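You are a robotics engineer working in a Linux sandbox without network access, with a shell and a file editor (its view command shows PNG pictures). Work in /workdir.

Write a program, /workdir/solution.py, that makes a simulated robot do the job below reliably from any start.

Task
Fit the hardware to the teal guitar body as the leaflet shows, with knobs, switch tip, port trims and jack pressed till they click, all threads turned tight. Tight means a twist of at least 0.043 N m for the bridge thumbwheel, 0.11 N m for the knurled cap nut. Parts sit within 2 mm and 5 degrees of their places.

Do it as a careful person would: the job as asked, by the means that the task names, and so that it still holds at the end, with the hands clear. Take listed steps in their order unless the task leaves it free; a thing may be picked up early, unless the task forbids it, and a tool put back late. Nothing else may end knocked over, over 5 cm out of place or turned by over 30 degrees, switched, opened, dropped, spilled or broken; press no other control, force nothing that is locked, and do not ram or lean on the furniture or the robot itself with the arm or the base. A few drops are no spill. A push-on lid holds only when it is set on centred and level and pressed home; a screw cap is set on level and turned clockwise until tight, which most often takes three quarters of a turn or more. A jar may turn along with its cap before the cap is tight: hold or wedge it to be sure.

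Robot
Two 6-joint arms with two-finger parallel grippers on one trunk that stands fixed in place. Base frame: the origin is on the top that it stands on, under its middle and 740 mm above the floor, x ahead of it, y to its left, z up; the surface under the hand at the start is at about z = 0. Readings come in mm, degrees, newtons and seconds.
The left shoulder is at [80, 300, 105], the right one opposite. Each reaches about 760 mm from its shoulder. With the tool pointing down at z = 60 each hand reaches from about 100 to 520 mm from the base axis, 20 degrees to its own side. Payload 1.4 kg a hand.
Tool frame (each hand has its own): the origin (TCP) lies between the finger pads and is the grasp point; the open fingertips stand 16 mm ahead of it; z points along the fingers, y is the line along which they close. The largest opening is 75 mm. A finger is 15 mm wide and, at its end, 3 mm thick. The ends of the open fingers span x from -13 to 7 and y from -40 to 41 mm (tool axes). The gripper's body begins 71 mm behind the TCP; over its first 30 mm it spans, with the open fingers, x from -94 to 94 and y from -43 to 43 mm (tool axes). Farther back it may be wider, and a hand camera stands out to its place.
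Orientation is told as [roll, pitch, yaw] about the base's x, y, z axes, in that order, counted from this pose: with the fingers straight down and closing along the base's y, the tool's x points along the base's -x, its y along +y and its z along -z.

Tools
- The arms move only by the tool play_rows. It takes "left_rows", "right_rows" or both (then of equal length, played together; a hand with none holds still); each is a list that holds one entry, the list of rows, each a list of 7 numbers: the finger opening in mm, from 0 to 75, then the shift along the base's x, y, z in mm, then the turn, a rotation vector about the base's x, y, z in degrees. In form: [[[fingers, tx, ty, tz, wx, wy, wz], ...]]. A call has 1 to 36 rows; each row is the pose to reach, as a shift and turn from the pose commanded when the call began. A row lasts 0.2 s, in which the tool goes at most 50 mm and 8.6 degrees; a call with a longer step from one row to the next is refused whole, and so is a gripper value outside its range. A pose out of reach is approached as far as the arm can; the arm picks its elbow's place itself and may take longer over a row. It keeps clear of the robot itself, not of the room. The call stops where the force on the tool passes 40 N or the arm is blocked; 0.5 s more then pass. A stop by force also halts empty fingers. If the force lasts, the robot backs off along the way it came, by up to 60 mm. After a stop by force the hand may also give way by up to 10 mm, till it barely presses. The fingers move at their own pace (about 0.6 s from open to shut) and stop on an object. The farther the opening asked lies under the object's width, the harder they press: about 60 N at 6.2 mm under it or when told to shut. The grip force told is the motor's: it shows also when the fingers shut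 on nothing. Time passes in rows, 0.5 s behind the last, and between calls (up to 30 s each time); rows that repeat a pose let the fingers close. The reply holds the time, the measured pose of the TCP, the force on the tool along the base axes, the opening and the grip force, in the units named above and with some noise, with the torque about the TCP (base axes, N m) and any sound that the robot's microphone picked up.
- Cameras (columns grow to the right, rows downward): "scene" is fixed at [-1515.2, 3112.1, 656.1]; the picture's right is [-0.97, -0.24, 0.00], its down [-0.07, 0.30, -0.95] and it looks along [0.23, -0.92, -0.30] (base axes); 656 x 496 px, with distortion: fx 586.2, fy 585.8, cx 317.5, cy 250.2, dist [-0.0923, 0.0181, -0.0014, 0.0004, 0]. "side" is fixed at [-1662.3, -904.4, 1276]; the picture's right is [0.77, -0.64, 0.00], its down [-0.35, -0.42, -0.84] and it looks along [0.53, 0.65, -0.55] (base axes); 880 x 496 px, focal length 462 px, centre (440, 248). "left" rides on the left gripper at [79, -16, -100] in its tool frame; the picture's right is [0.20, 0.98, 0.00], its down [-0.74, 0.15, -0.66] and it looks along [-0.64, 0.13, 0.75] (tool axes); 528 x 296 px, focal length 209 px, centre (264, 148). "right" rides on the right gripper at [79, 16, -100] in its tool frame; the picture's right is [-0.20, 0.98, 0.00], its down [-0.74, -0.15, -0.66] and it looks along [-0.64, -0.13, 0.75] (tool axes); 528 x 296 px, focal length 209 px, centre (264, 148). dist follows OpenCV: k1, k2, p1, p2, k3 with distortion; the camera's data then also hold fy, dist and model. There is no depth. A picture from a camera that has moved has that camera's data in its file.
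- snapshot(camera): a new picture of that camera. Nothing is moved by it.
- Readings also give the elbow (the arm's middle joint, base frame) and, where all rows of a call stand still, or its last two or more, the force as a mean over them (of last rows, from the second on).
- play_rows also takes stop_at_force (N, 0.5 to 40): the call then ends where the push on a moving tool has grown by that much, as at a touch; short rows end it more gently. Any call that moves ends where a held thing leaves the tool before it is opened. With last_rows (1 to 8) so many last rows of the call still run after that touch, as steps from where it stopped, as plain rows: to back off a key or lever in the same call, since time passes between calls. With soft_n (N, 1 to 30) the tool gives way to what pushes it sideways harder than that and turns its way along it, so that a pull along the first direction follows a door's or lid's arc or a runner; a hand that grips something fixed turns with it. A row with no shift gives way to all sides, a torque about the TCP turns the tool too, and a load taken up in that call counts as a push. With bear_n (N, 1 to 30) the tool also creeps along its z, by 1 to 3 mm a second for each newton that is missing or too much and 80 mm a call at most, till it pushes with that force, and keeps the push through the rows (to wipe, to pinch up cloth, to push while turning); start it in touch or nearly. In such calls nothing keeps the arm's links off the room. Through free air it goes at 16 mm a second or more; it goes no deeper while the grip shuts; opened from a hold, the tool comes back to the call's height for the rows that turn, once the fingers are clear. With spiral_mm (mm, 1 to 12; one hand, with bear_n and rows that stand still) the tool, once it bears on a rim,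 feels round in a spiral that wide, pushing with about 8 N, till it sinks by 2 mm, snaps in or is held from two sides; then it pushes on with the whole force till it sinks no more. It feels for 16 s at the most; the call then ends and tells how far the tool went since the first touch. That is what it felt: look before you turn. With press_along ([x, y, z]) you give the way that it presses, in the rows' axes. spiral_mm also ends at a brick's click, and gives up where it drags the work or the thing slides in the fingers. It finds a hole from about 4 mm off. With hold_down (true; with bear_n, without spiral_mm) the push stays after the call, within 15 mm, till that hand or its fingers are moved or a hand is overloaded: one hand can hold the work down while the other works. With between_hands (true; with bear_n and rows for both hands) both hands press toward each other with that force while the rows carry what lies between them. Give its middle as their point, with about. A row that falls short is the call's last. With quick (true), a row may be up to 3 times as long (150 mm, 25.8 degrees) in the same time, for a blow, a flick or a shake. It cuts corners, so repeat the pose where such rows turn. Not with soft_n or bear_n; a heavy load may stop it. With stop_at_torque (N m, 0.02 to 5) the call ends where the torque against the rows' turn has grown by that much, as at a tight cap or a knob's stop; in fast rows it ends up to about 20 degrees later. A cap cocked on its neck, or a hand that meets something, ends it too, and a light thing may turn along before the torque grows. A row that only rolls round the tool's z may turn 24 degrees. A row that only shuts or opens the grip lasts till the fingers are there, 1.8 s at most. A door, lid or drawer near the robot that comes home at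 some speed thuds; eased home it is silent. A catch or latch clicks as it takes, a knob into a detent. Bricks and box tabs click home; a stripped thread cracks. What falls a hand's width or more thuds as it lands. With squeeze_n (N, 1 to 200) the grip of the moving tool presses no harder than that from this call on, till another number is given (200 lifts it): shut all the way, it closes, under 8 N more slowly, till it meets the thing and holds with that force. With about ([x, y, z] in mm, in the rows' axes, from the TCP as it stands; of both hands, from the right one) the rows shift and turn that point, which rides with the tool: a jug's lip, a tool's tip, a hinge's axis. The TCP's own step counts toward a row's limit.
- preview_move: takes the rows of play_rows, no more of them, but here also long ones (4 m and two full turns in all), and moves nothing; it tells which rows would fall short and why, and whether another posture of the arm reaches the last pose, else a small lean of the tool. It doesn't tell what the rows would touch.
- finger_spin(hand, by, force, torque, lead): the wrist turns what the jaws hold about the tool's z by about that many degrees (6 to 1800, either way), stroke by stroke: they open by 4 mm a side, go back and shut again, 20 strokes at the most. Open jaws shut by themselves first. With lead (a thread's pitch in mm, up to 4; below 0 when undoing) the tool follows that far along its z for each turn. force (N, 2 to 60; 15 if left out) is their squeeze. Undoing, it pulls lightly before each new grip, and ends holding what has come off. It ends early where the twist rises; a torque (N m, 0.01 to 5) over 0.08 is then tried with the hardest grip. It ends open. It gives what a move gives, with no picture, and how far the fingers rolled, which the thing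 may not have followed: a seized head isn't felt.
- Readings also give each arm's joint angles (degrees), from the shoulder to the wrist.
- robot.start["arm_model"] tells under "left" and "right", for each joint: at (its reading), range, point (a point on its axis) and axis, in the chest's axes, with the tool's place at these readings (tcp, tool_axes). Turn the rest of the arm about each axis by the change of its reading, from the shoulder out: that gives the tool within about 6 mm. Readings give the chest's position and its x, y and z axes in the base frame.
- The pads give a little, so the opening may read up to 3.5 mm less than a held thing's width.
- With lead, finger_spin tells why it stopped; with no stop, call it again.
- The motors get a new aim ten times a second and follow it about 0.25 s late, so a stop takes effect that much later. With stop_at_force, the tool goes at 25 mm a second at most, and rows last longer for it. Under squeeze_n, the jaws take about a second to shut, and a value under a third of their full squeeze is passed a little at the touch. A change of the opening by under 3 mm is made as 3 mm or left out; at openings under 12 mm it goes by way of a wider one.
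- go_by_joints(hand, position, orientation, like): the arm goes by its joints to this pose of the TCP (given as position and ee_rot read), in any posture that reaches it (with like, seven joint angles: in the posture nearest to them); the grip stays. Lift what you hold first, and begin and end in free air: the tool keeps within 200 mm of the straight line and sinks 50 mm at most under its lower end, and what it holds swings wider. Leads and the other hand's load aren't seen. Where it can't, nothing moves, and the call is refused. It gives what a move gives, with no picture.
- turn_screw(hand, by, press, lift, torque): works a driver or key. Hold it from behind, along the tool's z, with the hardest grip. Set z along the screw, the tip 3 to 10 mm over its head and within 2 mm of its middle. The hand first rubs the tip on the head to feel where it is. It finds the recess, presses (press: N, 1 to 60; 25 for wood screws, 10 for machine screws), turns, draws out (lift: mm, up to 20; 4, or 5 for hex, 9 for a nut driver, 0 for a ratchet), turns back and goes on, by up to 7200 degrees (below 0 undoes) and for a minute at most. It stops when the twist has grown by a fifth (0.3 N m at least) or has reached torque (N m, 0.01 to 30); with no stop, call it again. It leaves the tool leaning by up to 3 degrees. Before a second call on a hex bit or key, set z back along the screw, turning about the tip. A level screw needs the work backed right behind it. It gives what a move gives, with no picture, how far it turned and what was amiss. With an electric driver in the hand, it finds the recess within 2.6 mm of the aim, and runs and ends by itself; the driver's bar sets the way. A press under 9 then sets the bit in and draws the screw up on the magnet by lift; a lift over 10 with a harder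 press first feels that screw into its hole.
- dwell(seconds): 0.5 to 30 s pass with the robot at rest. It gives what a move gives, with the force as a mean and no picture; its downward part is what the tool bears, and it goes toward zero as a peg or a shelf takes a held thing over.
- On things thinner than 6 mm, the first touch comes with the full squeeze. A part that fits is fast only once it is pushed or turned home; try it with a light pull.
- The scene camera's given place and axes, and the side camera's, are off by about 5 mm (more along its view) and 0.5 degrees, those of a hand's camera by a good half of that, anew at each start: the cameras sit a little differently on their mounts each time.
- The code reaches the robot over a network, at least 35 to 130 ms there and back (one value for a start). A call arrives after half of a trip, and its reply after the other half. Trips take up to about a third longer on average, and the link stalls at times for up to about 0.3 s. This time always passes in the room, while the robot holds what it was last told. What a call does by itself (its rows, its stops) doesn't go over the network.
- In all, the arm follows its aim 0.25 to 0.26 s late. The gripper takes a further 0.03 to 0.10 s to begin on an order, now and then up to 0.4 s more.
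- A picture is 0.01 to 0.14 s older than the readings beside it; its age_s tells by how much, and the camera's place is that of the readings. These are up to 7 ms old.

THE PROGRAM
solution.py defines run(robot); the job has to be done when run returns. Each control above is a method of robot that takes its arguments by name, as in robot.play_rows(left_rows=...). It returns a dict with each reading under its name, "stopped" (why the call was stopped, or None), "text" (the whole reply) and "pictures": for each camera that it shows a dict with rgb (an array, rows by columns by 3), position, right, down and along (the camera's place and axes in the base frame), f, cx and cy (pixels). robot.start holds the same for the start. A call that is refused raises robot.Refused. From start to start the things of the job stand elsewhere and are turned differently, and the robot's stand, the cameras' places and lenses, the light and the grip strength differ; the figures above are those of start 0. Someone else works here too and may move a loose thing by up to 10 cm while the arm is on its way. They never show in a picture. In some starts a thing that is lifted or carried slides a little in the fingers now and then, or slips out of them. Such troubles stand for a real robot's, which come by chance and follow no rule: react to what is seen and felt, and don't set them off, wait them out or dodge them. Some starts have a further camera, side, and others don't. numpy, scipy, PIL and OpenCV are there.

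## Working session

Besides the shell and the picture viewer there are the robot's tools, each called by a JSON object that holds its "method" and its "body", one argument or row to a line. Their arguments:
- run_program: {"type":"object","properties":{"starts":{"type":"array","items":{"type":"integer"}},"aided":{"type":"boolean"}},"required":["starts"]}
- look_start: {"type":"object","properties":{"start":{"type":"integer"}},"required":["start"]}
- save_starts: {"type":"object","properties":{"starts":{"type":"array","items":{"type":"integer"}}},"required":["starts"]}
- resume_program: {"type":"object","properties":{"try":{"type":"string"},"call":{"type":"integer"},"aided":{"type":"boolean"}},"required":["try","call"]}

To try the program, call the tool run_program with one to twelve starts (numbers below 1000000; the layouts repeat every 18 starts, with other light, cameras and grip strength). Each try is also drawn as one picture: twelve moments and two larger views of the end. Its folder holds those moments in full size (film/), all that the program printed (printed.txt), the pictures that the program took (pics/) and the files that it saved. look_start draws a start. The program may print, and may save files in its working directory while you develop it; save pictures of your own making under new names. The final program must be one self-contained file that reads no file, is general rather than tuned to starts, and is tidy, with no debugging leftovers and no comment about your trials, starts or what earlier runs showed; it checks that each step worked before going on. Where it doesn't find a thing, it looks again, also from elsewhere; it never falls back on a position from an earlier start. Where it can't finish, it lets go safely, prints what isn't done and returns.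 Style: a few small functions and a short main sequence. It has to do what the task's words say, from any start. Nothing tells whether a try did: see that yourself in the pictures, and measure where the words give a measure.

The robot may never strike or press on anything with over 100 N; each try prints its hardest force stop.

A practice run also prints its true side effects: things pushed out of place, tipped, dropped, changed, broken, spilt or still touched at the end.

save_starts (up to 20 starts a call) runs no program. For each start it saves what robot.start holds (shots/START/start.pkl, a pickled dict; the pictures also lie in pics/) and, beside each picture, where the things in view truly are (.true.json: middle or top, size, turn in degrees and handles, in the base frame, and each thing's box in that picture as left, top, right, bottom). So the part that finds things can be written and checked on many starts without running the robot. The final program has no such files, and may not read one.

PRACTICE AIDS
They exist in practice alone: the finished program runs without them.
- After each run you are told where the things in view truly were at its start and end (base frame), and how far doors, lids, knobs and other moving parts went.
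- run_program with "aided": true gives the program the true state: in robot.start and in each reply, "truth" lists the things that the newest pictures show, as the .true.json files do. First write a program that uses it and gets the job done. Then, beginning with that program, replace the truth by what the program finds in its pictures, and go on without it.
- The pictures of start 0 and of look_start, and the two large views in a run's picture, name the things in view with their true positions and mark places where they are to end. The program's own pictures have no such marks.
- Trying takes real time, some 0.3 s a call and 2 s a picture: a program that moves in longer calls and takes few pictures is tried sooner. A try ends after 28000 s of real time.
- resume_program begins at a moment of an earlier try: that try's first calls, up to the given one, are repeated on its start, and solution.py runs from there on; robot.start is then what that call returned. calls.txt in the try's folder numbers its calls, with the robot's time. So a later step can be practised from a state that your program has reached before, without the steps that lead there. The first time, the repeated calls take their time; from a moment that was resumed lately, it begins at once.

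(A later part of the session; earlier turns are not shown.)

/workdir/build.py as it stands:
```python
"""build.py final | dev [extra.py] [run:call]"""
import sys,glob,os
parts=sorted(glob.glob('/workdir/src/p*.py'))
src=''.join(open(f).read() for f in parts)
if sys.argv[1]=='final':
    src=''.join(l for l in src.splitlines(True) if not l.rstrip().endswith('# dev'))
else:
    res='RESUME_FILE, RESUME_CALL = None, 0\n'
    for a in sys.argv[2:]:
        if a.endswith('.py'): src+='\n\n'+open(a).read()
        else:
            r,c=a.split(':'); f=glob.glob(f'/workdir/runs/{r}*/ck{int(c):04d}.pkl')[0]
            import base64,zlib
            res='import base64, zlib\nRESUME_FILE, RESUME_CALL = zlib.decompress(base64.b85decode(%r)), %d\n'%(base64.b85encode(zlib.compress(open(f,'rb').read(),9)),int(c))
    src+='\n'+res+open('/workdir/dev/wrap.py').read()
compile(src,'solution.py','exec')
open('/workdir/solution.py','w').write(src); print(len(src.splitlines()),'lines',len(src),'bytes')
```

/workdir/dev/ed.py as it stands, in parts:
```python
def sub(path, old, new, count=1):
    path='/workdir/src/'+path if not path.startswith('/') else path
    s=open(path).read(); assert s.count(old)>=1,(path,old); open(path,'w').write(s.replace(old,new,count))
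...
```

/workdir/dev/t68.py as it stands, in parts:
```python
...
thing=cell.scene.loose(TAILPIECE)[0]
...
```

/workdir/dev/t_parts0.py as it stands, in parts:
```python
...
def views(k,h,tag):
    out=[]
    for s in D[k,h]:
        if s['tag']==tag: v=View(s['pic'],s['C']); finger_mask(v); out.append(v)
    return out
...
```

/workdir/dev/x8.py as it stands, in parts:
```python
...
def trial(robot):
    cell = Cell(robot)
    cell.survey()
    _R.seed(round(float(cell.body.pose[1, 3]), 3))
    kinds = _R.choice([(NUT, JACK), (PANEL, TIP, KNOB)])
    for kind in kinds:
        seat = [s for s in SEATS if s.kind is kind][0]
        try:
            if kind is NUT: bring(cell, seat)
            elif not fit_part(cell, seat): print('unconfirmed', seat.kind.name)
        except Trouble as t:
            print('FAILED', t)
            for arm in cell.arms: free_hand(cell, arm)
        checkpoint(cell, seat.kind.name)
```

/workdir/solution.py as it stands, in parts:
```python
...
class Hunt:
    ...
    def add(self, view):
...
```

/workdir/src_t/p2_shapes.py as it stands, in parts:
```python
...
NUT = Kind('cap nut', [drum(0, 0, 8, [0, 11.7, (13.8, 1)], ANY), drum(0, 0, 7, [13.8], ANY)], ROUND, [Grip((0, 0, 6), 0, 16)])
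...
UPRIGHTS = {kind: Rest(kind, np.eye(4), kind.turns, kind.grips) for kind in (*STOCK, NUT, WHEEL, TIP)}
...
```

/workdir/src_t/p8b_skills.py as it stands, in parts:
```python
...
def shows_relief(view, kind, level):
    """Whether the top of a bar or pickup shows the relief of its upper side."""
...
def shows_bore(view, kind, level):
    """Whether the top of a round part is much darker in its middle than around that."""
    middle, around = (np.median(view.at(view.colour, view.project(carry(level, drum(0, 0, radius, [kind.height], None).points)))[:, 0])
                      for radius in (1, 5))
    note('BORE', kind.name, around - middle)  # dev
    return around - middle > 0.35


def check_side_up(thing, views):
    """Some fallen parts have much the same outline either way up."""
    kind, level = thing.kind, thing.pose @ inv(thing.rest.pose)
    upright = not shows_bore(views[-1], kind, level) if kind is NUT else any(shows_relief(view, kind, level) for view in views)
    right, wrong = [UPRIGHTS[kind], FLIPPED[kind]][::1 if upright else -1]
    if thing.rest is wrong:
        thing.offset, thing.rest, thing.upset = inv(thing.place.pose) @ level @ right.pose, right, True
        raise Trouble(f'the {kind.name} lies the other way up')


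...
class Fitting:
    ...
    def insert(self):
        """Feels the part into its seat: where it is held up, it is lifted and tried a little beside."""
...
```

```bash
cd /workdir; cat > /tmp/e.py <<'E'
import sys; sys.path.insert(0,'dev')
from ed import *
sub('src/p8b_skills.py','''    upright = not shows_bore(views[-1], kind, level) if kind is NUT else any(shows_relief(view, kind, level) for view in views)
''','''    if kind is NUT:
        upright = thing.rest is UPRIGHTS[NUT] and not shows_bore(views[-1], kind, level)
    else:
        upright = any(shows_relief(view, kind, level) for view in views)
''')
E
cat dev/ed.py; python3 /tmp/e.py; grep -n "if kind is NUT" src/*.py
```

```text
def sub(path, old, new, count=1):
    path='/workdir/src/'+path if not path.startswith('/') else path
    s=open(path).read(); assert s.count(old)>=1,(path,old); open(path,'w').write(s.replace(old,new,count))
def between(path, a, b, new):
    path='/workdir/src/'+path
    s=open(path).read(); i=s.index(a); j=s.index(b,i) if b else len(s); open(path,'w').write(s[:i]+new+s[j:])
src/p8b_skills.py:105:    upright = not shows_bore(views[-1], kind, level) if kind is NUT else any(shows_relief(view, kind, level) for view in views)Traceback (most recent call last):
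  File "/tmp/e.py", line 3, in <module>
    sub('src/p8b_skills.py','''    upright = not shows_bore(views[-1], kind, level) if kind is NUT else any(shows_relief(view, kind, level) for view in views)
    ~~~^^^^^^^^^^^^^^^^^^^^^^^^^^^^^^^^^^^^^^^^^^^^^^^^^^^^^^^^^^^^^^^^^^^^^^^^^^^^^^^^^^^^^^^^^^^^^^^^^^^^^^^^^^^^^^^^^^^^^^^^^^^^^^^^^^^^^^^^^^^^^^^^^^^^^^^
    ''','''    if kind is NUT:
    ^^^^^^^^^^^^^^^^^^^^^^^^^^
    ...<2 lines>...
            upright = any(shows_relief(view, kind, level) for view in views)
            ^^^^^^^^^^^^^^^^^^^^^^^^^^^^^^^^^^^^^^^^^^^^^^^^^^^^^^^^^^^^^^^^
    ''')
    ^^^^
  File "/workdir/dev/ed.py", line 3, in sub
    s=open(path).read(); assert s.count(old)>=1,(path,old); open(path,'w').write(s.replace(old,new,count))
      ~~~~^^^^^^
FileNotFoundError: [Errno 2] No such file or directory: '/workdir/src/src/p8b_skills.py'
```

```bash
cd /workdir; cat src/p1_geo.py src/p6_arm.py src/p7_cell.py
```

```text
"""Fits the hardware to the teal guitar body, in the order of the leaflet.

Lengths are in mm, angles in degrees, poses are 4 x 4 matrices. The world frame is the base frame.
Only the hand cameras are used.
"""
import copy
from contextlib import suppress
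from dataclasses import dataclass, field, replace
from functools import cache, cached_property

import cv2
import numpy as np
from numpy.linalg import inv
from scipy.linalg import block_diag
from scipy.spatial.transform import Rotation


class Trouble(Exception):
    """A step did not work; weight tells how much that speaks against trying it again."""
    weight = 0


class Misfit(Trouble):
    """A part did not go into its seat in many tries."""
    weight = 4


# ------------------------------------------------------------------------------------ poses

def pose(shift=(0, 0, 0), turn=(0, 0, 0)):
    """The pose of a shift and a rotation vector."""
    T = np.eye(4)
    T[:3, :3] = cv2.Rodrigues(np.radians(np.asarray(turn, float)))[0]
    T[:3, 3] = shift
    return T


def flat(x=0, y=0, z=0, yaw=0):
    return pose((x, y, z), (0, 0, yaw))


def twist(T):
    """Shift and rotation vector of a pose."""
    return np.concatenate([T[..., :3, 3], Rotation.from_matrix(T[..., :3, :3]).as_rotvec(degrees=True)], -1)


def adjoint(T):
    """The matrix that takes small twists from a pose's own axes to those that it is given in."""
    A = np.zeros(T.shape[:-2] + (6, 6))
    A[..., :3, :3] = A[..., 3:, 3:] = T[..., :3, :3]
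    A[..., :3, 3:] = np.radians(np.cross(T[..., :3, 3:], T[..., :3, :3], axis=-2))
    return A


def carry(T, points):
    """Points moved by a pose, or by each of a row of poses."""
    return np.asarray(points, float) @ T[..., :3, :3].swapaxes(-1, -2) + (T[:, None] if T.ndim > 2 else T)[..., :3, 3]


def step_to(A, B):
    """Shift and turn from pose A to pose B, in the axes that both are given in."""
    return np.r_[B[:3, 3] - A[:3, 3], twist(B @ inv(A))[3:]]


def stepped(T, step):
    out = pose(turn=step[3:]) @ T
    out[:3, 3] = T[:3, 3] + step[:3]
    return out


def yaw_of(T):
    return np.degrees(np.arctan2(T[1, 0], T[0, 0]))


def tilt_of(T):
    return np.degrees(np.arccos(np.clip(T[..., 2, 2], -1, 1)))


def norm(v):
    return np.sqrt(np.einsum('...k,...k', v, v, dtype=float))


def ramp(value, zero, one):
    return np.clip((value - zero) / (one - zero), 0, 1)


def raised_to(points, z):
    return np.concatenate([points, np.full(points.shape[:-1] + (1,), z)], -1)


def grid(*axes):
    return np.stack(np.meshgrid(*axes, indexing='ij'), -1).reshape(-1, len(axes))


# ------------------------------------------------------------------------------------ kinematics

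DOWN = pose(turn=(0, 180, 0))
SHOULDERS = {'left': flat(60, 300, 105), 'right': flat(60, -300, 105)}
LOWEST = np.array([-148, -88, -90, -88, -88, -118])
HIGHEST = np.array([148, 118, 175, 88, 88, 118])
LINKS = ((0, 0, 0), (20, 0, 0), (0, 0, 264), (245, 0, 60), (0, 0, -74), (0, 0, 0))
AXES = np.eye(3)[[2, 1, 1, 1, 0, 2]]
UPRIGHT = np.array([0, 0, 90, 90, 0, 0])
STRAIGHT = np.degrees(np.arctan2(60, 245))   # the elbow's angle in the stretched arm
WRIST_TO_TOOL = flat(-44, 0, -166.3) @ DOWN


def chain(joints):
    """Poses of the six links and of the tool, seen from the shoulder, for rows of joint angles."""
    angles = np.radians(np.atleast_2d(joints) - UPRIGHT)
    frames, T = [], np.eye(4)
    for link, axis, angle in zip(LINKS, AXES, angles.T[:, :, None, None]):
        cross = np.cross(np.eye(3), axis)
        joint = np.tile(pose(link), (len(angle), 1, 1))
        joint[:, :3, :3] += np.sin(angle) * cross + (1 - np.cos(angle)) * cross @ cross
        T = T @ joint
        frames.append(T)
    return frames + [T @ WRIST_TO_TOOL]


def solve_joints(tools):
    """Joint angles for tool poses seen from the shoulder; where the arm is too short, it is stretched."""
    x, y, z, _ = np.moveaxis(tools @ inv(WRIST_TO_TOOL), (-2, -1), (0, 1))
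    swing = np.arctan2(y[3], x[3])
    x, y = x * np.cos(swing) + y * np.sin(swing), y * np.cos(swing) - x * np.sin(swing)
    pitch = np.arctan2(x[2], z[2])
    out, up = x[3] + 74 * np.sin(pitch) - 20, z[3] + 74 * np.cos(pitch)
    upper, fore = 264, np.hypot(245, 60)
    bend = np.arccos(np.clip((out ** 2 + up ** 2 - upper ** 2 - fore ** 2) / (2 * upper * fore), -1, 1))
    shoulder = np.arctan2(out, up) - np.arctan2(fore * np.sin(bend), upper + fore * np.cos(bend))
    elbow = bend + np.radians(STRAIGHT)
    return np.degrees(np.stack([swing, shoulder, elbow, pitch + np.pi - shoulder - elbow,
                                -np.arcsin(np.clip(y[2], -1, 1)), np.arctan2(y[0], y[1])], -1))


def room_in(joints):
    """How far the joints are from their nearest limit; each 2 mm that the arm can still stretch count as a degree."""
    spare = 516 * (1 - np.cos(np.radians(joints[..., 2] - STRAIGHT) / 2))
    return np.minimum(np.minimum(joints - LOWEST, HIGHEST - joints).min(-1), (spare - 1) / 2)


def aimed(place, heading, tilt, bank=0):
    """The tool at a place, leaning by tilt toward heading, where its camera then looks too."""
    return flat(*place, heading) @ pose(turn=(0, -tilt, 0)) @ pose(turn=(bank, 0, 0)) @ DOWN


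# ------------------------------------------------------------------------------------ the arms

SOFTNESS = np.array([0.13, 0.13, 0.13, 3.3, 3.3, 3.3])   # degrees that each joint yields to 1 N m
UNREAD_FLEX = 0.15                                       # mm that the tool seems to sink under 1 N
LIFTS = np.outer((0, 5, 10, 16, 24, 35, 50), (0, -1, 0, 0, 0, 0))
SWERVES = np.random.default_rng(0).normal((0, -20, 0, 0, 0, 0), (20, 20, 25, 25, 20, 30), (200, 6))
DETOURS = [*LIFTS, *sorted(SWERVES, key=norm)]           # how far the joints leave the straight way at its middle
ALONG = np.linspace(0, 1, 80)
BENT = np.maximum(LOWEST, (-180, -180, 27, -180, -180, -180))   # the lower limits, with the elbow never straight


# The robot's left half, as its controller keeps off it: boxes with a round margin.
TRUNK = [((61, 208, 15), (61, 392, 15), 49), ((60, 300, 0), (60, 300, 129), 60),
         ((0, 0, 0), (0, 0, 900), 31), ((0, 0, 6), (0, 0, 6), 57)]


def off_trunk(points):
    """How far each set of points is from the robot's trunk."""
    points = np.where([0, 1, 0], abs(points), points)
    return np.min([norm(points - points.clip(least, most)).min(-1) - margin for least, most, margin in TRUNK], 0)


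def read_pose(reply, name):
    T = flat(*reply[name + '_position'])
    T[:3, :3] = Rotation.from_euler('xyz', reply[name + '_ee_rot'], degrees=True).as_matrix()
    return T @ DOWN


def camera_pose(picture):
    T = flat(*picture['position'])
    T[:3, :3] = Rotation.from_matrix(np.array([picture[axis] for axis in ('right', 'down', 'along')]).T).as_matrix()
    return T


@dataclass
class Load:
    """A part taken up from a rest; hold is its pose in the tool's frame, felt tells if a touch has confirmed that."""
    rest: Rest
    hold: np.ndarray
    width: float
    felt: bool = False

    @property
    def kind(self):
        return self.rest.kind


class Arm:
    """One arm. All poses that it takes and gives are true ones, as far as the gauge and the last look tell."""

    def __init__(self, robot, name):
        self.robot, self.name, self.side = robot, name, 1 if name == 'left' else -1
        mount = inv(read_pose(robot.start, name)) @ camera_pose(robot.start['pictures'][name])
        self.gauge = Gauge(SHOULDERS[name], mount)
        self.joints, self.ways, self.correction = np.zeros(6), np.zeros(6), np.eye(4)
        self.opening, self.load, self.clicks, self.cast = 75, None, 0, np.array([4.75, 0, 0])
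        self.last_goal, self.shunned = np.zeros(6), []
        self.take(robot.start)

    def take(self, reply):
        self.reading, self.gap = read_pose(reply, self.name), reply[self.name + '_finger_gap']
        self.force, self.moment = np.array(reply[self.name + '_ft_force']), np.array(reply[self.name + '_moment'])
        self.clicks += any(sound in str(reply.get('heard')) for sound in ('snap', 'click'))
        self.went_by(solve_joints(inv(self.gauge.shoulder) @ self.reading))

    def went_by(self, joints):
        """Follows which side of its play each joint is on."""
        self.ways, self.joints = np.clip(self.ways + (joints - self.joints) / 0.12, -1, 1), joints

    @property
    def tool(self):
        return self.correction @ self.gauge.frames(self.joints, self.ways)[-1, 0]

    @property
    def camera(self):
        return self.tool @ self.gauge.mount

    @property
    def part(self):
        return self.tool @ self.load.hold

    def view(self):
        """A new picture, with the hand itself left out."""
        view = View(self.robot.snapshot(camera=self.name)['pictures'][self.name], self.camera)
        if len(self.gauge.finger_sightings) < 8 and not self.load:
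            self.see_fingers(view)
        view = view.behind([(hand_shape(self.gap), self.tool)], 2 if self.gauge.finger_sightings else 8)
        self.cast = view.balance(self.cast)
        return view

    def see_fingers(self, view):
        """Learns how the camera sits on the hand."""
        model = [(hand_shape(self.gap), self.tool)]
        match = fit(view, model, view.camera, (3, 3, 5, 0.3, 0.3, 0.3), (9, 6, 4, 3, 2, 1.5))
        note('fingers', match.support, match.count, twist(inv(view.camera) @ match.move @ view.camera))  # dev
        if match.support > 0.5:
            self.gauge.finger_sightings.append((inv(match.move @ self.tool) @ view.camera, self.gauge.weight(match)))
            if not self.gauge.sightings:
                adjust([self.gauge], 3)
            view.camera = self.camera

    def play(self, steps, **options):
        """Plays shifts and turns from where the tool is; gives the reply."""
        rows = [[float(self.opening), *map(float, step)] for step in steps]
        try:
            reply = self.robot.play_rows(**{self.name + '_rows': [rows]}, **options)
        except self.robot.Refused as refusal:
            raise Trouble(f'a move was refused: {refusal}') from refusal
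        self.take(reply)
        return reply

    def steps_by(self, path):
        return [step_to(self.reading, T) for T in self.gauge.shoulder @ chain(path)[-1]]

    def joints_for(self, tools):
        """The readings at which the tool will have these poses when it comes straight from here."""
        tools = inv(self.correction) @ tools
        ways = np.clip(self.ways + (self.gauge.joints_for(tools, self.ways) - self.joints) / 0.12, -1, 1)
        return self.gauge.joints_for(tools, ways)

    def reach(self, tool, pace=12, **options):
        """Goes straight to a pose, by pace mm a row; gives the reply."""
        joints = self.joints_for(tool)
        if self.gauge.room(joints)[0] < 0:
            raise Trouble('a pose is out of reach')
        step = self.steps_by(joints)[0]
        count = int(min(max(norm(step[:3]) / pace, norm(step[3:]) / 5), 34)) + 1
        return self.play([step * min(k / count, 1) for k in range(1, count + 2)], **options)

    def rise(self, height):
        """Moves the command straight up or down, also while the tool presses on something."""
        self.check(self.reach(flat(z=height) @ self.tool, 6))

    def push(self, distance, lag=0, give=3.3):
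        """Lowers the tool by distance, or until its lag behind the command has grown to give; gives the lag.

        With hardly any force a lag may be the joints' friction alone, so it has to grow farther then.
        """
        end = self.tool[2, 3] - distance
        while (left := self.tool[2, 3] - end) > 0.5 and lag < give + (0.4 if self.force[2] < 3 else -0.7):
            step = max(min(left + 0.4, give - lag), 1.5)
            lag += step - self.tool[2, 3]
            self.rise(-step)
            lag = max(lag + self.tool[2, 3], -1)
            note('push', step, 'left', self.tool[2, 3] - end, 'lag', lag, self.force)  # dev
        return lag

    def strained(self, tool, point, force):
        """The command under which the tool, held up in a pose, presses straight down at a point with a force."""
        joints = self.gauge.joints_for(inv(self.correction) @ tool, self.ways)[0]
        frames = self.gauge.frames(joints)[:6, 0]
        axes = np.einsum('jab,jb->ja', frames[:, :3, :3], AXES)
        joints = joints + SOFTNESS * (np.cross(point - frames[:, :3, 3], (0, 0, -force / 1000)) * axes).sum(1)
        return self.gauge.shoulder @ chain(joints)[-1][0]

    def press(self, point, most):
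        """Presses down at a point, harder where nothing gives, up to a force or a click; then eases off."""
        start, clicks, force, command = self.tool, self.clicks, 7, self.reading

        def aim(height, push):
            target = self.strained(flat(z=self.tool[2, 3] - start[2, 3] + height) @ start, point, push)
            self.check(self.play([step_to(command, target) * share for share in (0.3, 0.6, 0.9, 1, 1)]))
            return target

        for _ in range(14):
            height = self.tool[2, 3]
            command = aim(-0.7, force)
            stalled = height - self.tool[2, 3] < 1.4
            note('press', force, self.tool[2, 3] - start[2, 3], step_to(start, self.tool)[:2], self.force, self.clicks - clicks)  # dev
            if self.clicks > clicks or self.force[2] > 33 or stalled and force >= most:
                break
            force += 5 * stalled
        aim(1 + UNREAD_FLEX * force, 0)

    def settle(self, tool, tolerance=0.5, tries=5):
        """Goes to a pose and corrects till it is there."""
        size = np.inf
        for _ in range(tries):
            miss = step_to(self.tool, tool)
            before, size = size, norm(miss * (1, 1, 0.6, 0.8, 0.8, 0.8))
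            if size < tolerance:
                break
            if size > max(4, 0.75 * before):
                raise Trouble(f'the {self.name} hand is held up')
            self.check(self.reach(stepped(self.tool, miss * (1 if size > 2 else 0.7))))

    def grip(self, opening, **options):
        self.opening = opening
        return self.play([np.zeros(6)], **options)

    def check(self, reply):
        if 'out of reach' in reply['text']:
            self.shunned.append(self.last_goal)
            raise Trouble(f'the {self.name} arm fell short')
        if reply['stopped']:
            raise Trouble(f"the {self.name} arm was stopped: {reply['stopped']}")
        if self.load and self.gap < self.load.width - 4:
            raise Trouble(f'the {self.load.kind.name} slipped out')

    def above(self, joints, height):
        """The posture higher up: straight up where the arm can, else by its shoulder."""
        joints = np.ravel(joints)
        tool = self.gauge.frames(joints)[-1, 0]
        straight = self.gauge.joints_for(flat(z=height) @ tool)[0]
        lift = np.degrees(height / norm(tool[:2, 3] - self.gauge.shoulder[:2, 3]))
        return straight if self.gauge.room(straight) > 2 else joints - (0, lift, 0, 0, 0, 0)

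    def clearances(self, terrain, joints, gaps, margin=Terrain.NARROW, loaded=True):
        """For each posture: how high the fingers with their load, and the rest of the arm, are above the terrain,
        and how far the hand is from the trunk."""
        frames, read = self.gauge.frames(joints), self.gauge.shoulder @ chain(joints)[-1]
        fingers, palm = finger_points(*np.ravel(gaps)), palm_points(-16 * self.side)
        aloof = off_trunk(read[:, None, :3, 3]) - 100
        close = read[aloof < 130]
        aloof[aloof < 130] = np.minimum(off_trunk(carry(close, fingers[::7])), off_trunk(carry(close, palm)) + 3)
        if self.load and loaded:
            fingers = np.vstack([fingers, carry(self.load.hold, self.load.kind.points[::3])])
        links = np.concatenate([carry(frames[2], np.linspace(0, (245, 0, 60), 7)), carry(frames[4], [(0, 0, 0)])], 1)
        return (terrain.clearance(carry(frames[-1], fingers), margin),
                np.minimum(terrain.clearance(carry(frames[-1], palm), Terrain.WIDE),
                           terrain.clearance(links, Terrain.VERY_WIDE) - 40), aloof)

    def ways_to(self, goal):
        """Rows of joint angles that lead to a goal, each with the size of its detour; the straighter ones first."""
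        ends, offsets = np.array([self.joints, goal]), self.gauge.state[0]
        least = np.minimum(np.maximum(BENT, LOWEST - offsets) + 3, ends.min(0))
        most = np.maximum(np.minimum(HIGHEST, HIGHEST - offsets) - 3, ends.max(0))
        for detour in DETOURS:
            share = ALONG ** 2 * (3 - 2 * ALONG) if detour.any() else ALONG
            arch = np.minimum(1.2 * np.sin(np.pi * ALONG), 1)
            path = np.clip(self.joints + np.outer(share, goal - self.joints) + np.outer(arch, detour), least, most)
            if chain(path * (0, 1, 1, 1, 1, 1))[4][8:-8, 0, 3].min() > 40:
                yield path, norm(detour)

    def path_to(self, terrain, goal, margin=25):
        """A way by the joints that keeps clear of everything, with no more of a detour than it needs."""
        best, lowest = None, np.inf
        for path, detour in self.ways_to(goal):
            clear = np.array(self.clearances(terrain, path, max(self.gap, self.opening), Terrain.WIDE))
            first, last = clear[:, :1] - 4, clear[:, -1:] - 4
            needed = np.minimum(margin, np.minimum(first.clip(-4) + 150 * ALONG, last.clip(-4) + 150 * (1 - ALONG)))
            lack = (needed - clear).clip(0, 60).sum()
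            if (clear > np.minimum(first, last).clip(None, 8)).all() and lack + 0.3 * detour < lowest:
                best, lowest = path, lack + 0.3 * detour
            if lack == 0:
                break
        if best is None:
            self.shunned.append(goal)
            raise Trouble('no free way was found')
        return best

    def follow(self, path, **options):
        """Moves along rows of joint angles, or till it is stopped; gives the last reply."""
        tools = chain(path)[-1]
        steps = twist(inv(tools[:-1]) @ tools[1:])
        rows = np.r_[0, np.cumsum(np.maximum(norm(steps[:, :3]) / 36, norm(steps[:, 3:]) / 6.8) + 1e-6)]
        count = int(rows[-1]) + 3
        at = np.interp(np.arange(1, count + 1), [0, 2, count - 2, count], [0, 1, rows[-1] - 1, rows[-1]]
                       if count > 4 else np.array([0, 2, count - 2, count]) * rows[-1] / count)
        path = np.array([np.interp(at, rows, column) for column in path.T]).T
        for part in np.array_split(path, count // 23 + 1):
            steps = self.steps_by(part)
            for joints in part[:-1]:
                self.went_by(joints)
            reply = self.play([steps[0] / 2, *steps, steps[-1]], **options)
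            if reply['stopped'] or 'out of reach' in reply['text']:
                break
        return reply

    def travel(self, terrain, goal):
        self.correction, self.last_goal = np.eye(4), goal
        self.check(self.follow(self.path_to(terrain, goal)))

    def pass_through(self, tools, **options):
        """Moves through a row of poses near the place last looked at; gives the last reply."""
        return self.follow(np.array([self.joints, *self.gauge.joints_for(inv(self.correction) @ tools, self.ways)]), **options)

    def lift(self, height):
        self.check(self.reach(self.correction @ self.gauge.frames(self.above(self.joints, height))[-1, 0]))

    def outlines(self):
        """The arm as solids that the other one has to keep off."""
        frames = self.gauge.frames(self.joints)[:, 0]
        box = grid(*[(-45, 45)] * 3)
        return [carry(frames[-1], np.vstack([palm_points(0), finger_points(75)])),
                *[np.vstack([a[:3, 3] + box, b[:3, 3] + box]) for a, b in zip(frames[1:4], frames[2:5])]]


# ------------------------------------------------------------------------------------ looking around

SURVEY_CELLS = raised_to(grid(np.arange(40, 720, 25), np.arange(-1000, 1001, 25)), 10)


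def near(T, radius):
    return ramp(norm(SURVEY_CELLS[:, :2] - T[:2, 3]), radius + 25, radius - 25)


def outlooks(arm, count=900):
    """Tool poses from which to look around, how well each shows each cell of the bench, and how fresh it is."""
    random, tools, covers = np.random.default_rng(0), [], []
    view = View(arm.robot.start['pictures'][arm.name], arm.gauge.mount).behind([(hand_shape(12), np.eye(4))], 14)
    while len(tools) < count:
        swing, radius, z, turn, tilt, bank = random.uniform((-70, 200, 120, -100, -35, -25), (100, 520, 260, 100, 30, 25))
        base = arm.gauge.shoulder @ flat(yaw=swing * arm.side)
        tool = aimed((*carry(base, (radius, 0, 0))[:2], z), swing * arm.side + turn, tilt, bank)
        if room_in(solve_joints(inv(arm.gauge.shoulder) @ tool)) > 8:
            view.camera = tool @ arm.gauge.mount
            rays = SURVEY_CELLS - view.camera[:3, 3]
            shown = view.shows(view.project(SURVEY_CELLS), 22) & (view.depth(SURVEY_CELLS) > 50)
            tools.append(tool)
            covers.append(shown * ramp(norm(rays), 540, 260) * ramp(-rays[:, 2] / norm(rays), 0.3, 0.6))
    return np.array(tools), np.array(covers, np.float32), np.ones(count)


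class Cell:
    """Both arms and what they know of the bench. One arm works at a time, the other is parked."""

    def __init__(self, robot):
        self.arms = [Arm(robot, name) for name in SHOULDERS]
        self.scene = Scene([arm.gauge for arm in self.arms])
        self.outlooks = {arm: outlooks(arm) for arm in self.arms}
        self.unseen, self.parked, self.fitted, self.fallen = np.ones(len(SURVEY_CELLS)), set(), {}, set()

    @property
    def body(self):
        return self.scene.find(BODY)[0]

    @property
    def clicks(self):
        return sum(arm.clicks for arm in self.arms)

    def terrain(self, arm, thing=None):
        """What an arm has to keep clear of, with the other one where it is parked; an upset thing to take does not count."""
        others = [solid for other in self.parked - {arm} for solid in other.outlines()]
        return self.scene.terrain(others, thing if thing and thing.upset else None)

    def park(self, arm):
        if arm not in self.parked:
            arm.travel(self.terrain(arm), np.array([100 * arm.side, 0, 90, 70, 0, 0]))
            self.parked.add(arm)

    def travel(self, arm, joints):
        for other in self.arms:
            if other is not arm:
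                self.park(other)
        self.parked.discard(arm)
        arm.travel(self.terrain(arm), joints)

    def look(self, arm):
        """Takes a picture and learns all that it shows; gives the view and the places seen."""
        arm.correction = np.eye(4)
        view = arm.view()
        around = view.behind([(arm.load.kind.shape, arm.part)], 5) if arm.load else view
        seen = self.scene.update(arm, around)
        view.camera = arm.camera
        note('look', arm.name, arm.joints, arm.gauge.camera_doubt(arm.joints), len(seen))  # dev
        dump(self, arm, view)  # dev
        return view, seen

    def look_out(self, arm, worth, least=0):
        """Looks from an outlook that is near and worth much, and more than least; gives the view."""
        tools, covers, fresh = self.outlooks[arm]
        joints, worth = arm.gauge.joints_for(tools), worth * fresh
        order = np.argsort(-worth * np.sqrt(arm.gauge.camera_doubt(joints)[1]) / (200 + norm(joints - arm.joints)))[:200]
        clear = np.min(arm.clearances(self.terrain(arm), joints[order], 75, Terrain.WIDE), 0)
        for best in order[(clear > 55) & (arm.gauge.room(joints[order]) > 3) & (worth[order] > least)][:5]:
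            fresh[best] *= 0.2
            try:
                arm.opening = arm.opening if arm.load else 75 if len(arm.gauge.finger_sightings) < 4 else 12
                self.travel(arm, joints[best])
            except Trouble:
                continue
            view, _ = self.look(arm)
            self.unseen *= 1 - 0.95 * covers[best]
            return view
        return None

    def look_at(self, arm, wanted, least=0):
        return self.look_out(arm, self.outlooks[arm][1] @ wanted, least)

    def find_body(self):
        teal = np.zeros(len(SURVEY_CELLS))
        for arm in [self.arms[k // 3 % 2] for k in range(18)]:
            view = self.look_at(arm, (self.unseen + 0.1) * (SURVEY_CELLS[:, 0] > 150) + 20 * teal)
            if self.scene.find(BODY):
                return arm
            if view:
                pixels = view.project(SURVEY_CELLS)
                teal = np.where(view.shows(pixels), view.at(view.teal(), pixels), teal)
        raise Trouble('the guitar body was not found')

    def sweep(self, arm, wanted, least, done=lambda: False):
        """Looks over those of the wanted cells that were not seen lately."""
        for _ in range(14):
            if done() or not self.look_at(arm, self.unseen * wanted, least):
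                break

    def study_islands(self, done, around, radius):
        """Looks at each unexplained patch within a radius so that all of it is in the picture."""
        tried = np.zeros((0, 2))
        while not done() and len(tried) < 16:
            choices = []
            for island in self.scene.islands():
                tries = (norm(tried - island.mean(0)) < 50).sum()
                wanted = (norm(SURVEY_CELLS[:, None, :2] - island).min(1) < 20) & (near(around, radius + 40) > 0)
                for arm in self.arms if tries < 3 and wanted.any() else []:
                    worth = self.outlooks[arm][1][:, wanted].min(1)
                    urge = worth.max() * min(len(island), 12) * 0.3 ** tries * (1 if arm in self.parked else 2)
                    choices.append((urge, arm, worth, island.mean(0)))
            if not choices:
                break
            _, arm, worth, middle = max(choices, key=lambda choice: choice[0])
            note('island', middle, worth.max())  # dev
            tried = np.vstack([tried, middle])
            self.look_out(arm, worth ** 2)

    def survey(self):
        """Finds the body, gauges each arm by it, and looks the bench over."""
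        first = self.find_body()
        self.unseen[:] = 1
        for arm in sorted(self.arms, key=lambda arm: arm is not first):
            for _ in range(10):
                if sum(sighting[0] is self.body.place for sighting in arm.gauge.sightings) < 5:
                    self.look_at(arm, near(self.body.pose, 130))
            self.sweep(arm, near(self.body.pose, 680) * (0.2 + 0.8 * (SURVEY_CELLS[:, 1] * arm.side > 0)), 5)
        self.study_islands(lambda: not any(map(self.scene.lacking, STOCK)), self.body.pose, 900)

    def look_around(self, around, radius, done=lambda: False):
        """Looks anew at the bench within a radius of a pose, and at its unexplained patches."""
        self.unseen[:] = 1
        for arm in sorted(self.arms, key=lambda arm: (arm in self.parked, -arm.side * around[1, 3])):
            self.sweep(arm, near(around, radius), 4, done)
        self.study_islands(done, around, radius)

    def hunt(self, kind, around, seats):
        """Looks from several sides for a part that has fallen near a pose."""
        hunt = Hunt(self.scene, kind, around, seats)
        for count in range(9):
            wanted = near(hunt.best.pose, 40) if hunt.best and count % 3 else near(around, 70 + 15 * count)
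            arm = max(self.arms, key=lambda arm: (self.outlooks[arm][1] @ wanted).max() * (1 if arm in self.parked else 1.2))
            if view := self.look_at(arm, wanted):
                hunt.add(view)
            if hunt.merit > 0.6:
                break
        note('HUNT', kind.name, count, hunt.merit, *(hunt.best and (hunt.best.pose[:3, 3], tilt_of(hunt.best.pose), tilt_of(hunt.best.rest.pose), hunt.best.upset) or ()))  # dev
        if hunt.merit > 0.3:
            self.scene.remove([thing for thing in self.scene.things if thing.rest and thing not in hunt.known and clash(thing, hunt.best)])
            self.scene.things += [hunt.best] * self.scene.lacking(kind)

    def search(self, kind, around, seats=()):
        """Makes sure that a loose thing of a kind is known: if none is, looks in ever wider circles around a pose."""
        for radius in (130, 330, 1500):
            if kind in self.fallen and self.scene.lacking(kind) and radius < 1500:
                self.hunt(kind, around, seats)
            if not self.scene.loose(kind):
                self.look_around(around, radius, lambda: bool(self.scene.loose(kind)))
            if self.scene.loose(kind):
                return
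            self.fallen.add(kind)
        raise Trouble(f'no {kind.name} was found')
```

```bash
cd /workdir; sed -i "s#'src/p8b_skills.py'#'p8b_skills.py'#" /tmp/e.py; python3 /tmp/e.py; sed -n 100,112p src/p8b_skills.py; python3 build.py final; grep -n "note(\|dump(\|# dev\|print(" solution.py; python3 - <<'E'
import ast,re,builtins
s=open('/workdir/solution.py').read(); t=ast.parse(s)
defs=set()
for n in ast.walk(t):
    if isinstance(n,(ast.FunctionDef,ast.ClassDef)): defs.add(n.name)
    if isinstance(n,ast.Name) and isinstance(n.ctx,ast.Store): defs.add(n.id)
    if isinstance(n,ast.arg): defs.add(n.arg)
    if isinstance(n,ast.alias): defs.add((n.asname or n.name).split('.')[0])
    if isinstance(n,ast.ExceptHandler) and n.name: defs.add(n.name)
print('once:',[d for d in sorted(defs) if len(re.findall(r'\b'+d+r'\b',s))<2])
used={n.id for n in ast.walk(t) if isinstance(n,ast.Name) and isinstance(n.ctx,ast.Load)}
print('undefined:',[u for u in used if u not in defs and not hasattr(builtins,u)])
# unused locals
for f in ast.walk(t):
    if isinstance(f,ast.FunctionDef):
        st={n.id for n in ast.walk(f) if isinstance(n,ast.Name) and isinstance(n.ctx,ast.Store)}|{a.arg for a in f.args.args}
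        ld={n.id for n in ast.walk(f) if isinstance(n,ast.Name) and isinstance(n.ctx,ast.Load)}
        u=st-ld-{'_','self'}
        if u: print(f.name,u)
print(max(map(len,s.splitlines())))
E
cat dev/wrap.py; cat dev/x1.py
```

```text
def check_side_up(thing, views):
    """Some fallen parts have much the same outline either way up."""
    kind, level = thing.kind, thing.pose @ inv(thing.rest.pose)
    if kind is NUT:
        upright = thing.rest is UPRIGHTS[NUT] and not shows_bore(views[-1], kind, level)
    else:
        upright = any(shows_relief(view, kind, level) for view in views)
    right, wrong = [UPRIGHTS[kind], FLIPPED[kind]][::1 if upright else -1]
    if thing.rest is wrong:
        thing.offset, thing.rest, thing.upset = inv(thing.place.pose) @ level @ right.pose, right, True
        raise Trouble(f'the {kind.name} lies the other way up')
2464 lines 122337 bytes
2030:    print(f'Mishap: {trouble}.')
2458:        print(f'Stopped: {trouble}.')
2464:    print(f"Not fitted: {', '.join(undone) or 'nothing'}. Fitted but not confirmed: {', '.join(unsure) or 'nothing'}.")
once: ['__post_init__']
undefined: []
139


# ======== development wrapper
import pickle as _pk, time as _time, os as _os, traceback as _tb, zlib as _zl
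_LOG, _TXT, _DUMPS, _T0 = [], [], [], _time.time()
_STATE = dict(base=0, resume=RESUME_FILE)


def _fmt(v):
    if isinstance(v, np.ndarray): return '[' + ' '.join(_fmt(x) for x in v) + ']'
    if isinstance(v, (float, np.floating)): return '%.2f' % v if abs(v) < 10 else '%.1f' % v
    if isinstance(v, (tuple, list)): return '(' + ' '.join(_fmt(x) for x in v) + ')'
    return str(v)


def note(*a):
    _TXT.append('%d %s' % (_STATE['base'] + len(_LOG) - 1, ' '.join(map(_fmt, a))))


def dump(cell, arm, view, **more):
    things = [(t.kind.name, t.pose, t.rest is not None, None if t.shape is None else min(p.points[:, 2].min() for p in t.shape)) for t in cell.scene.things]
    _DUMPS.append(dict(call=_STATE['base'] + len(_LOG) - 1, arm=arm.name, camera=view.camera, tool=arm.tool, gap=arm.gap, things=things, joints=arm.joints,
                       load=arm.load and (arm.load.kind.name, arm.load.hold), **more))


class _Pick(_pk.Pickler):
    def persistent_id(self, o):
        if isinstance(o, _Robot) or o is _STATE.get('robot'): return ('robot',)
        if isinstance(o, Kind): return ('kind', o.name)
        if isinstance(o, Seat): return ('seat', SEATS.index(o))
        if isinstance(o, Rest): return ('rest', RESTS.index(o))
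        if isinstance(o, type) and o.__name__ in _OWN: return ('class', o.__name__)
        if isinstance(o, dict) and o is _STATE.get('outlooks'): return ('outlooks',)


class _Unpick(_pk.Unpickler):
    def persistent_load(self, p):
        if p[0] == 'robot': return _STATE['robot']
        if p[0] == 'kind': return next(k for k in globals().values() if isinstance(k, Kind) and k.name == p[1])
        if p[0] == 'seat': return SEATS[p[1]]
        if p[0] == 'rest': return RESTS[p[1]]
        if p[0] == 'class': return globals()[p[1]]


_OWN = [k for k, v in list(globals().items()) if isinstance(v, type) and v.__module__ == Trouble.__module__]


def checkpoint(cell, name=''):
    n = _STATE['base'] + len(_LOG) - 1
    _STATE['outlooks'] = cell.outlooks
    note('CHECKPOINT', name, 'real %.0f' % (_time.time() - _T0), 'cpu %.0f' % _time.process_time())
    with open('ck%04d.pkl' % n, 'wb') as f: _Pick(f).dump(cell)


def restore(path, robot):
    _STATE['robot'] = robot
    import io
    cell = _Unpick(io.BytesIO(path) if isinstance(path, bytes) else open(path, 'rb')).load()
    if robot is not None:
        robot.start = dict(robot.start, pictures={n: dict(rgb=np.zeros((296, 528, 3), np.uint8), f=209, cx=264, cy=148) for n in SHOULDERS})
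        cell.outlooks = {a: outlooks(a) for a in cell.arms}
    return cell


class _Robot:
    def __init__(self, robot):
        self._robot, self.start, self.Refused = robot, robot.start, robot.Refused
        self._keep('start', {}, robot.start)

    def _keep(self, name, k, r):
        r = dict(r); r['pictures'] = {c: {a: b for a, b in p.items() if a != 'rgb'} for c, p in r.get('pictures', {}).items()}
        _LOG.append((name, k, r))
        extra = [l for l in r.get('text', '').split('\n') if name != 'start' and name != 'snapshot' and not l.startswith(('time', 'left_', 'right_', 'chest', 'head pan')) and 'joints allow' not in l]
        if extra: note('TEXT', name, ' | '.join(extra)[:400])

    def __getattr__(self, name):
        def call(**k):
            r = getattr(self._robot, name)(**k)
            self._keep(name, k, r)
            return r
        return call


_run = run


def run(robot):
    import builtins
    def _print(*a):
        note('PRINT', *a); 'Mishap' in str(a) or builtins.print(*a)
    globals()['print'] = _print
    try:
        robot = _STATE['robot'] = _Robot(robot)
        if _STATE['resume']:
            _STATE['base'] = RESUME_CALL
            resumed(restore(_STATE['resume'], robot))
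        else:
            (globals().get('trial') or _run)(robot)
    except BaseException:
        builtins.print(_tb.format_exc()[-700:]); note(_tb.format_exc())
    finally:
        note('END real %.0f cpu %.0f' % (_time.time() - _T0, _time.process_time()))
        _pk.dump((_STATE['base'], _LOG, _DUMPS), open('log.pkl', 'wb'))
        open('log.txt', 'w').write('\n'.join(_TXT) + '\n')
def trial(robot):
    cell = Cell(robot)
    cell.survey()
    checkpoint(cell, 'survey')
    resumed(cell)


def resumed(cell):
    if not cell.fitted: gather(cell)
    for k, seat in enumerate(SEATS):
        if seat in cell.fitted or seat.host and seat.host not in cell.fitted: continue
        try:
            if not fit_part(cell, seat): print('unconfirmed', seat.kind.name)
        except Trouble as t:
            print('FAILED', t)
            for arm in cell.arms:
                if arm.load:
                    arm.lift(40); cell.park(arm); release(arm)
        checkpoint(cell, seat.kind.name)
    arm = cell.arms[0]
    for _ in range(2): cell.look_at(arm, near(cell.body.pose, 130))
    for arm in cell.arms: cell.park(arm)
```

```bash
cd /workdir; cp solution.py final_v8.py; rm -rf src_v8; cp -r src src_v8; python3 build.py dev
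```

```text
2607 lines 130271 bytes
```

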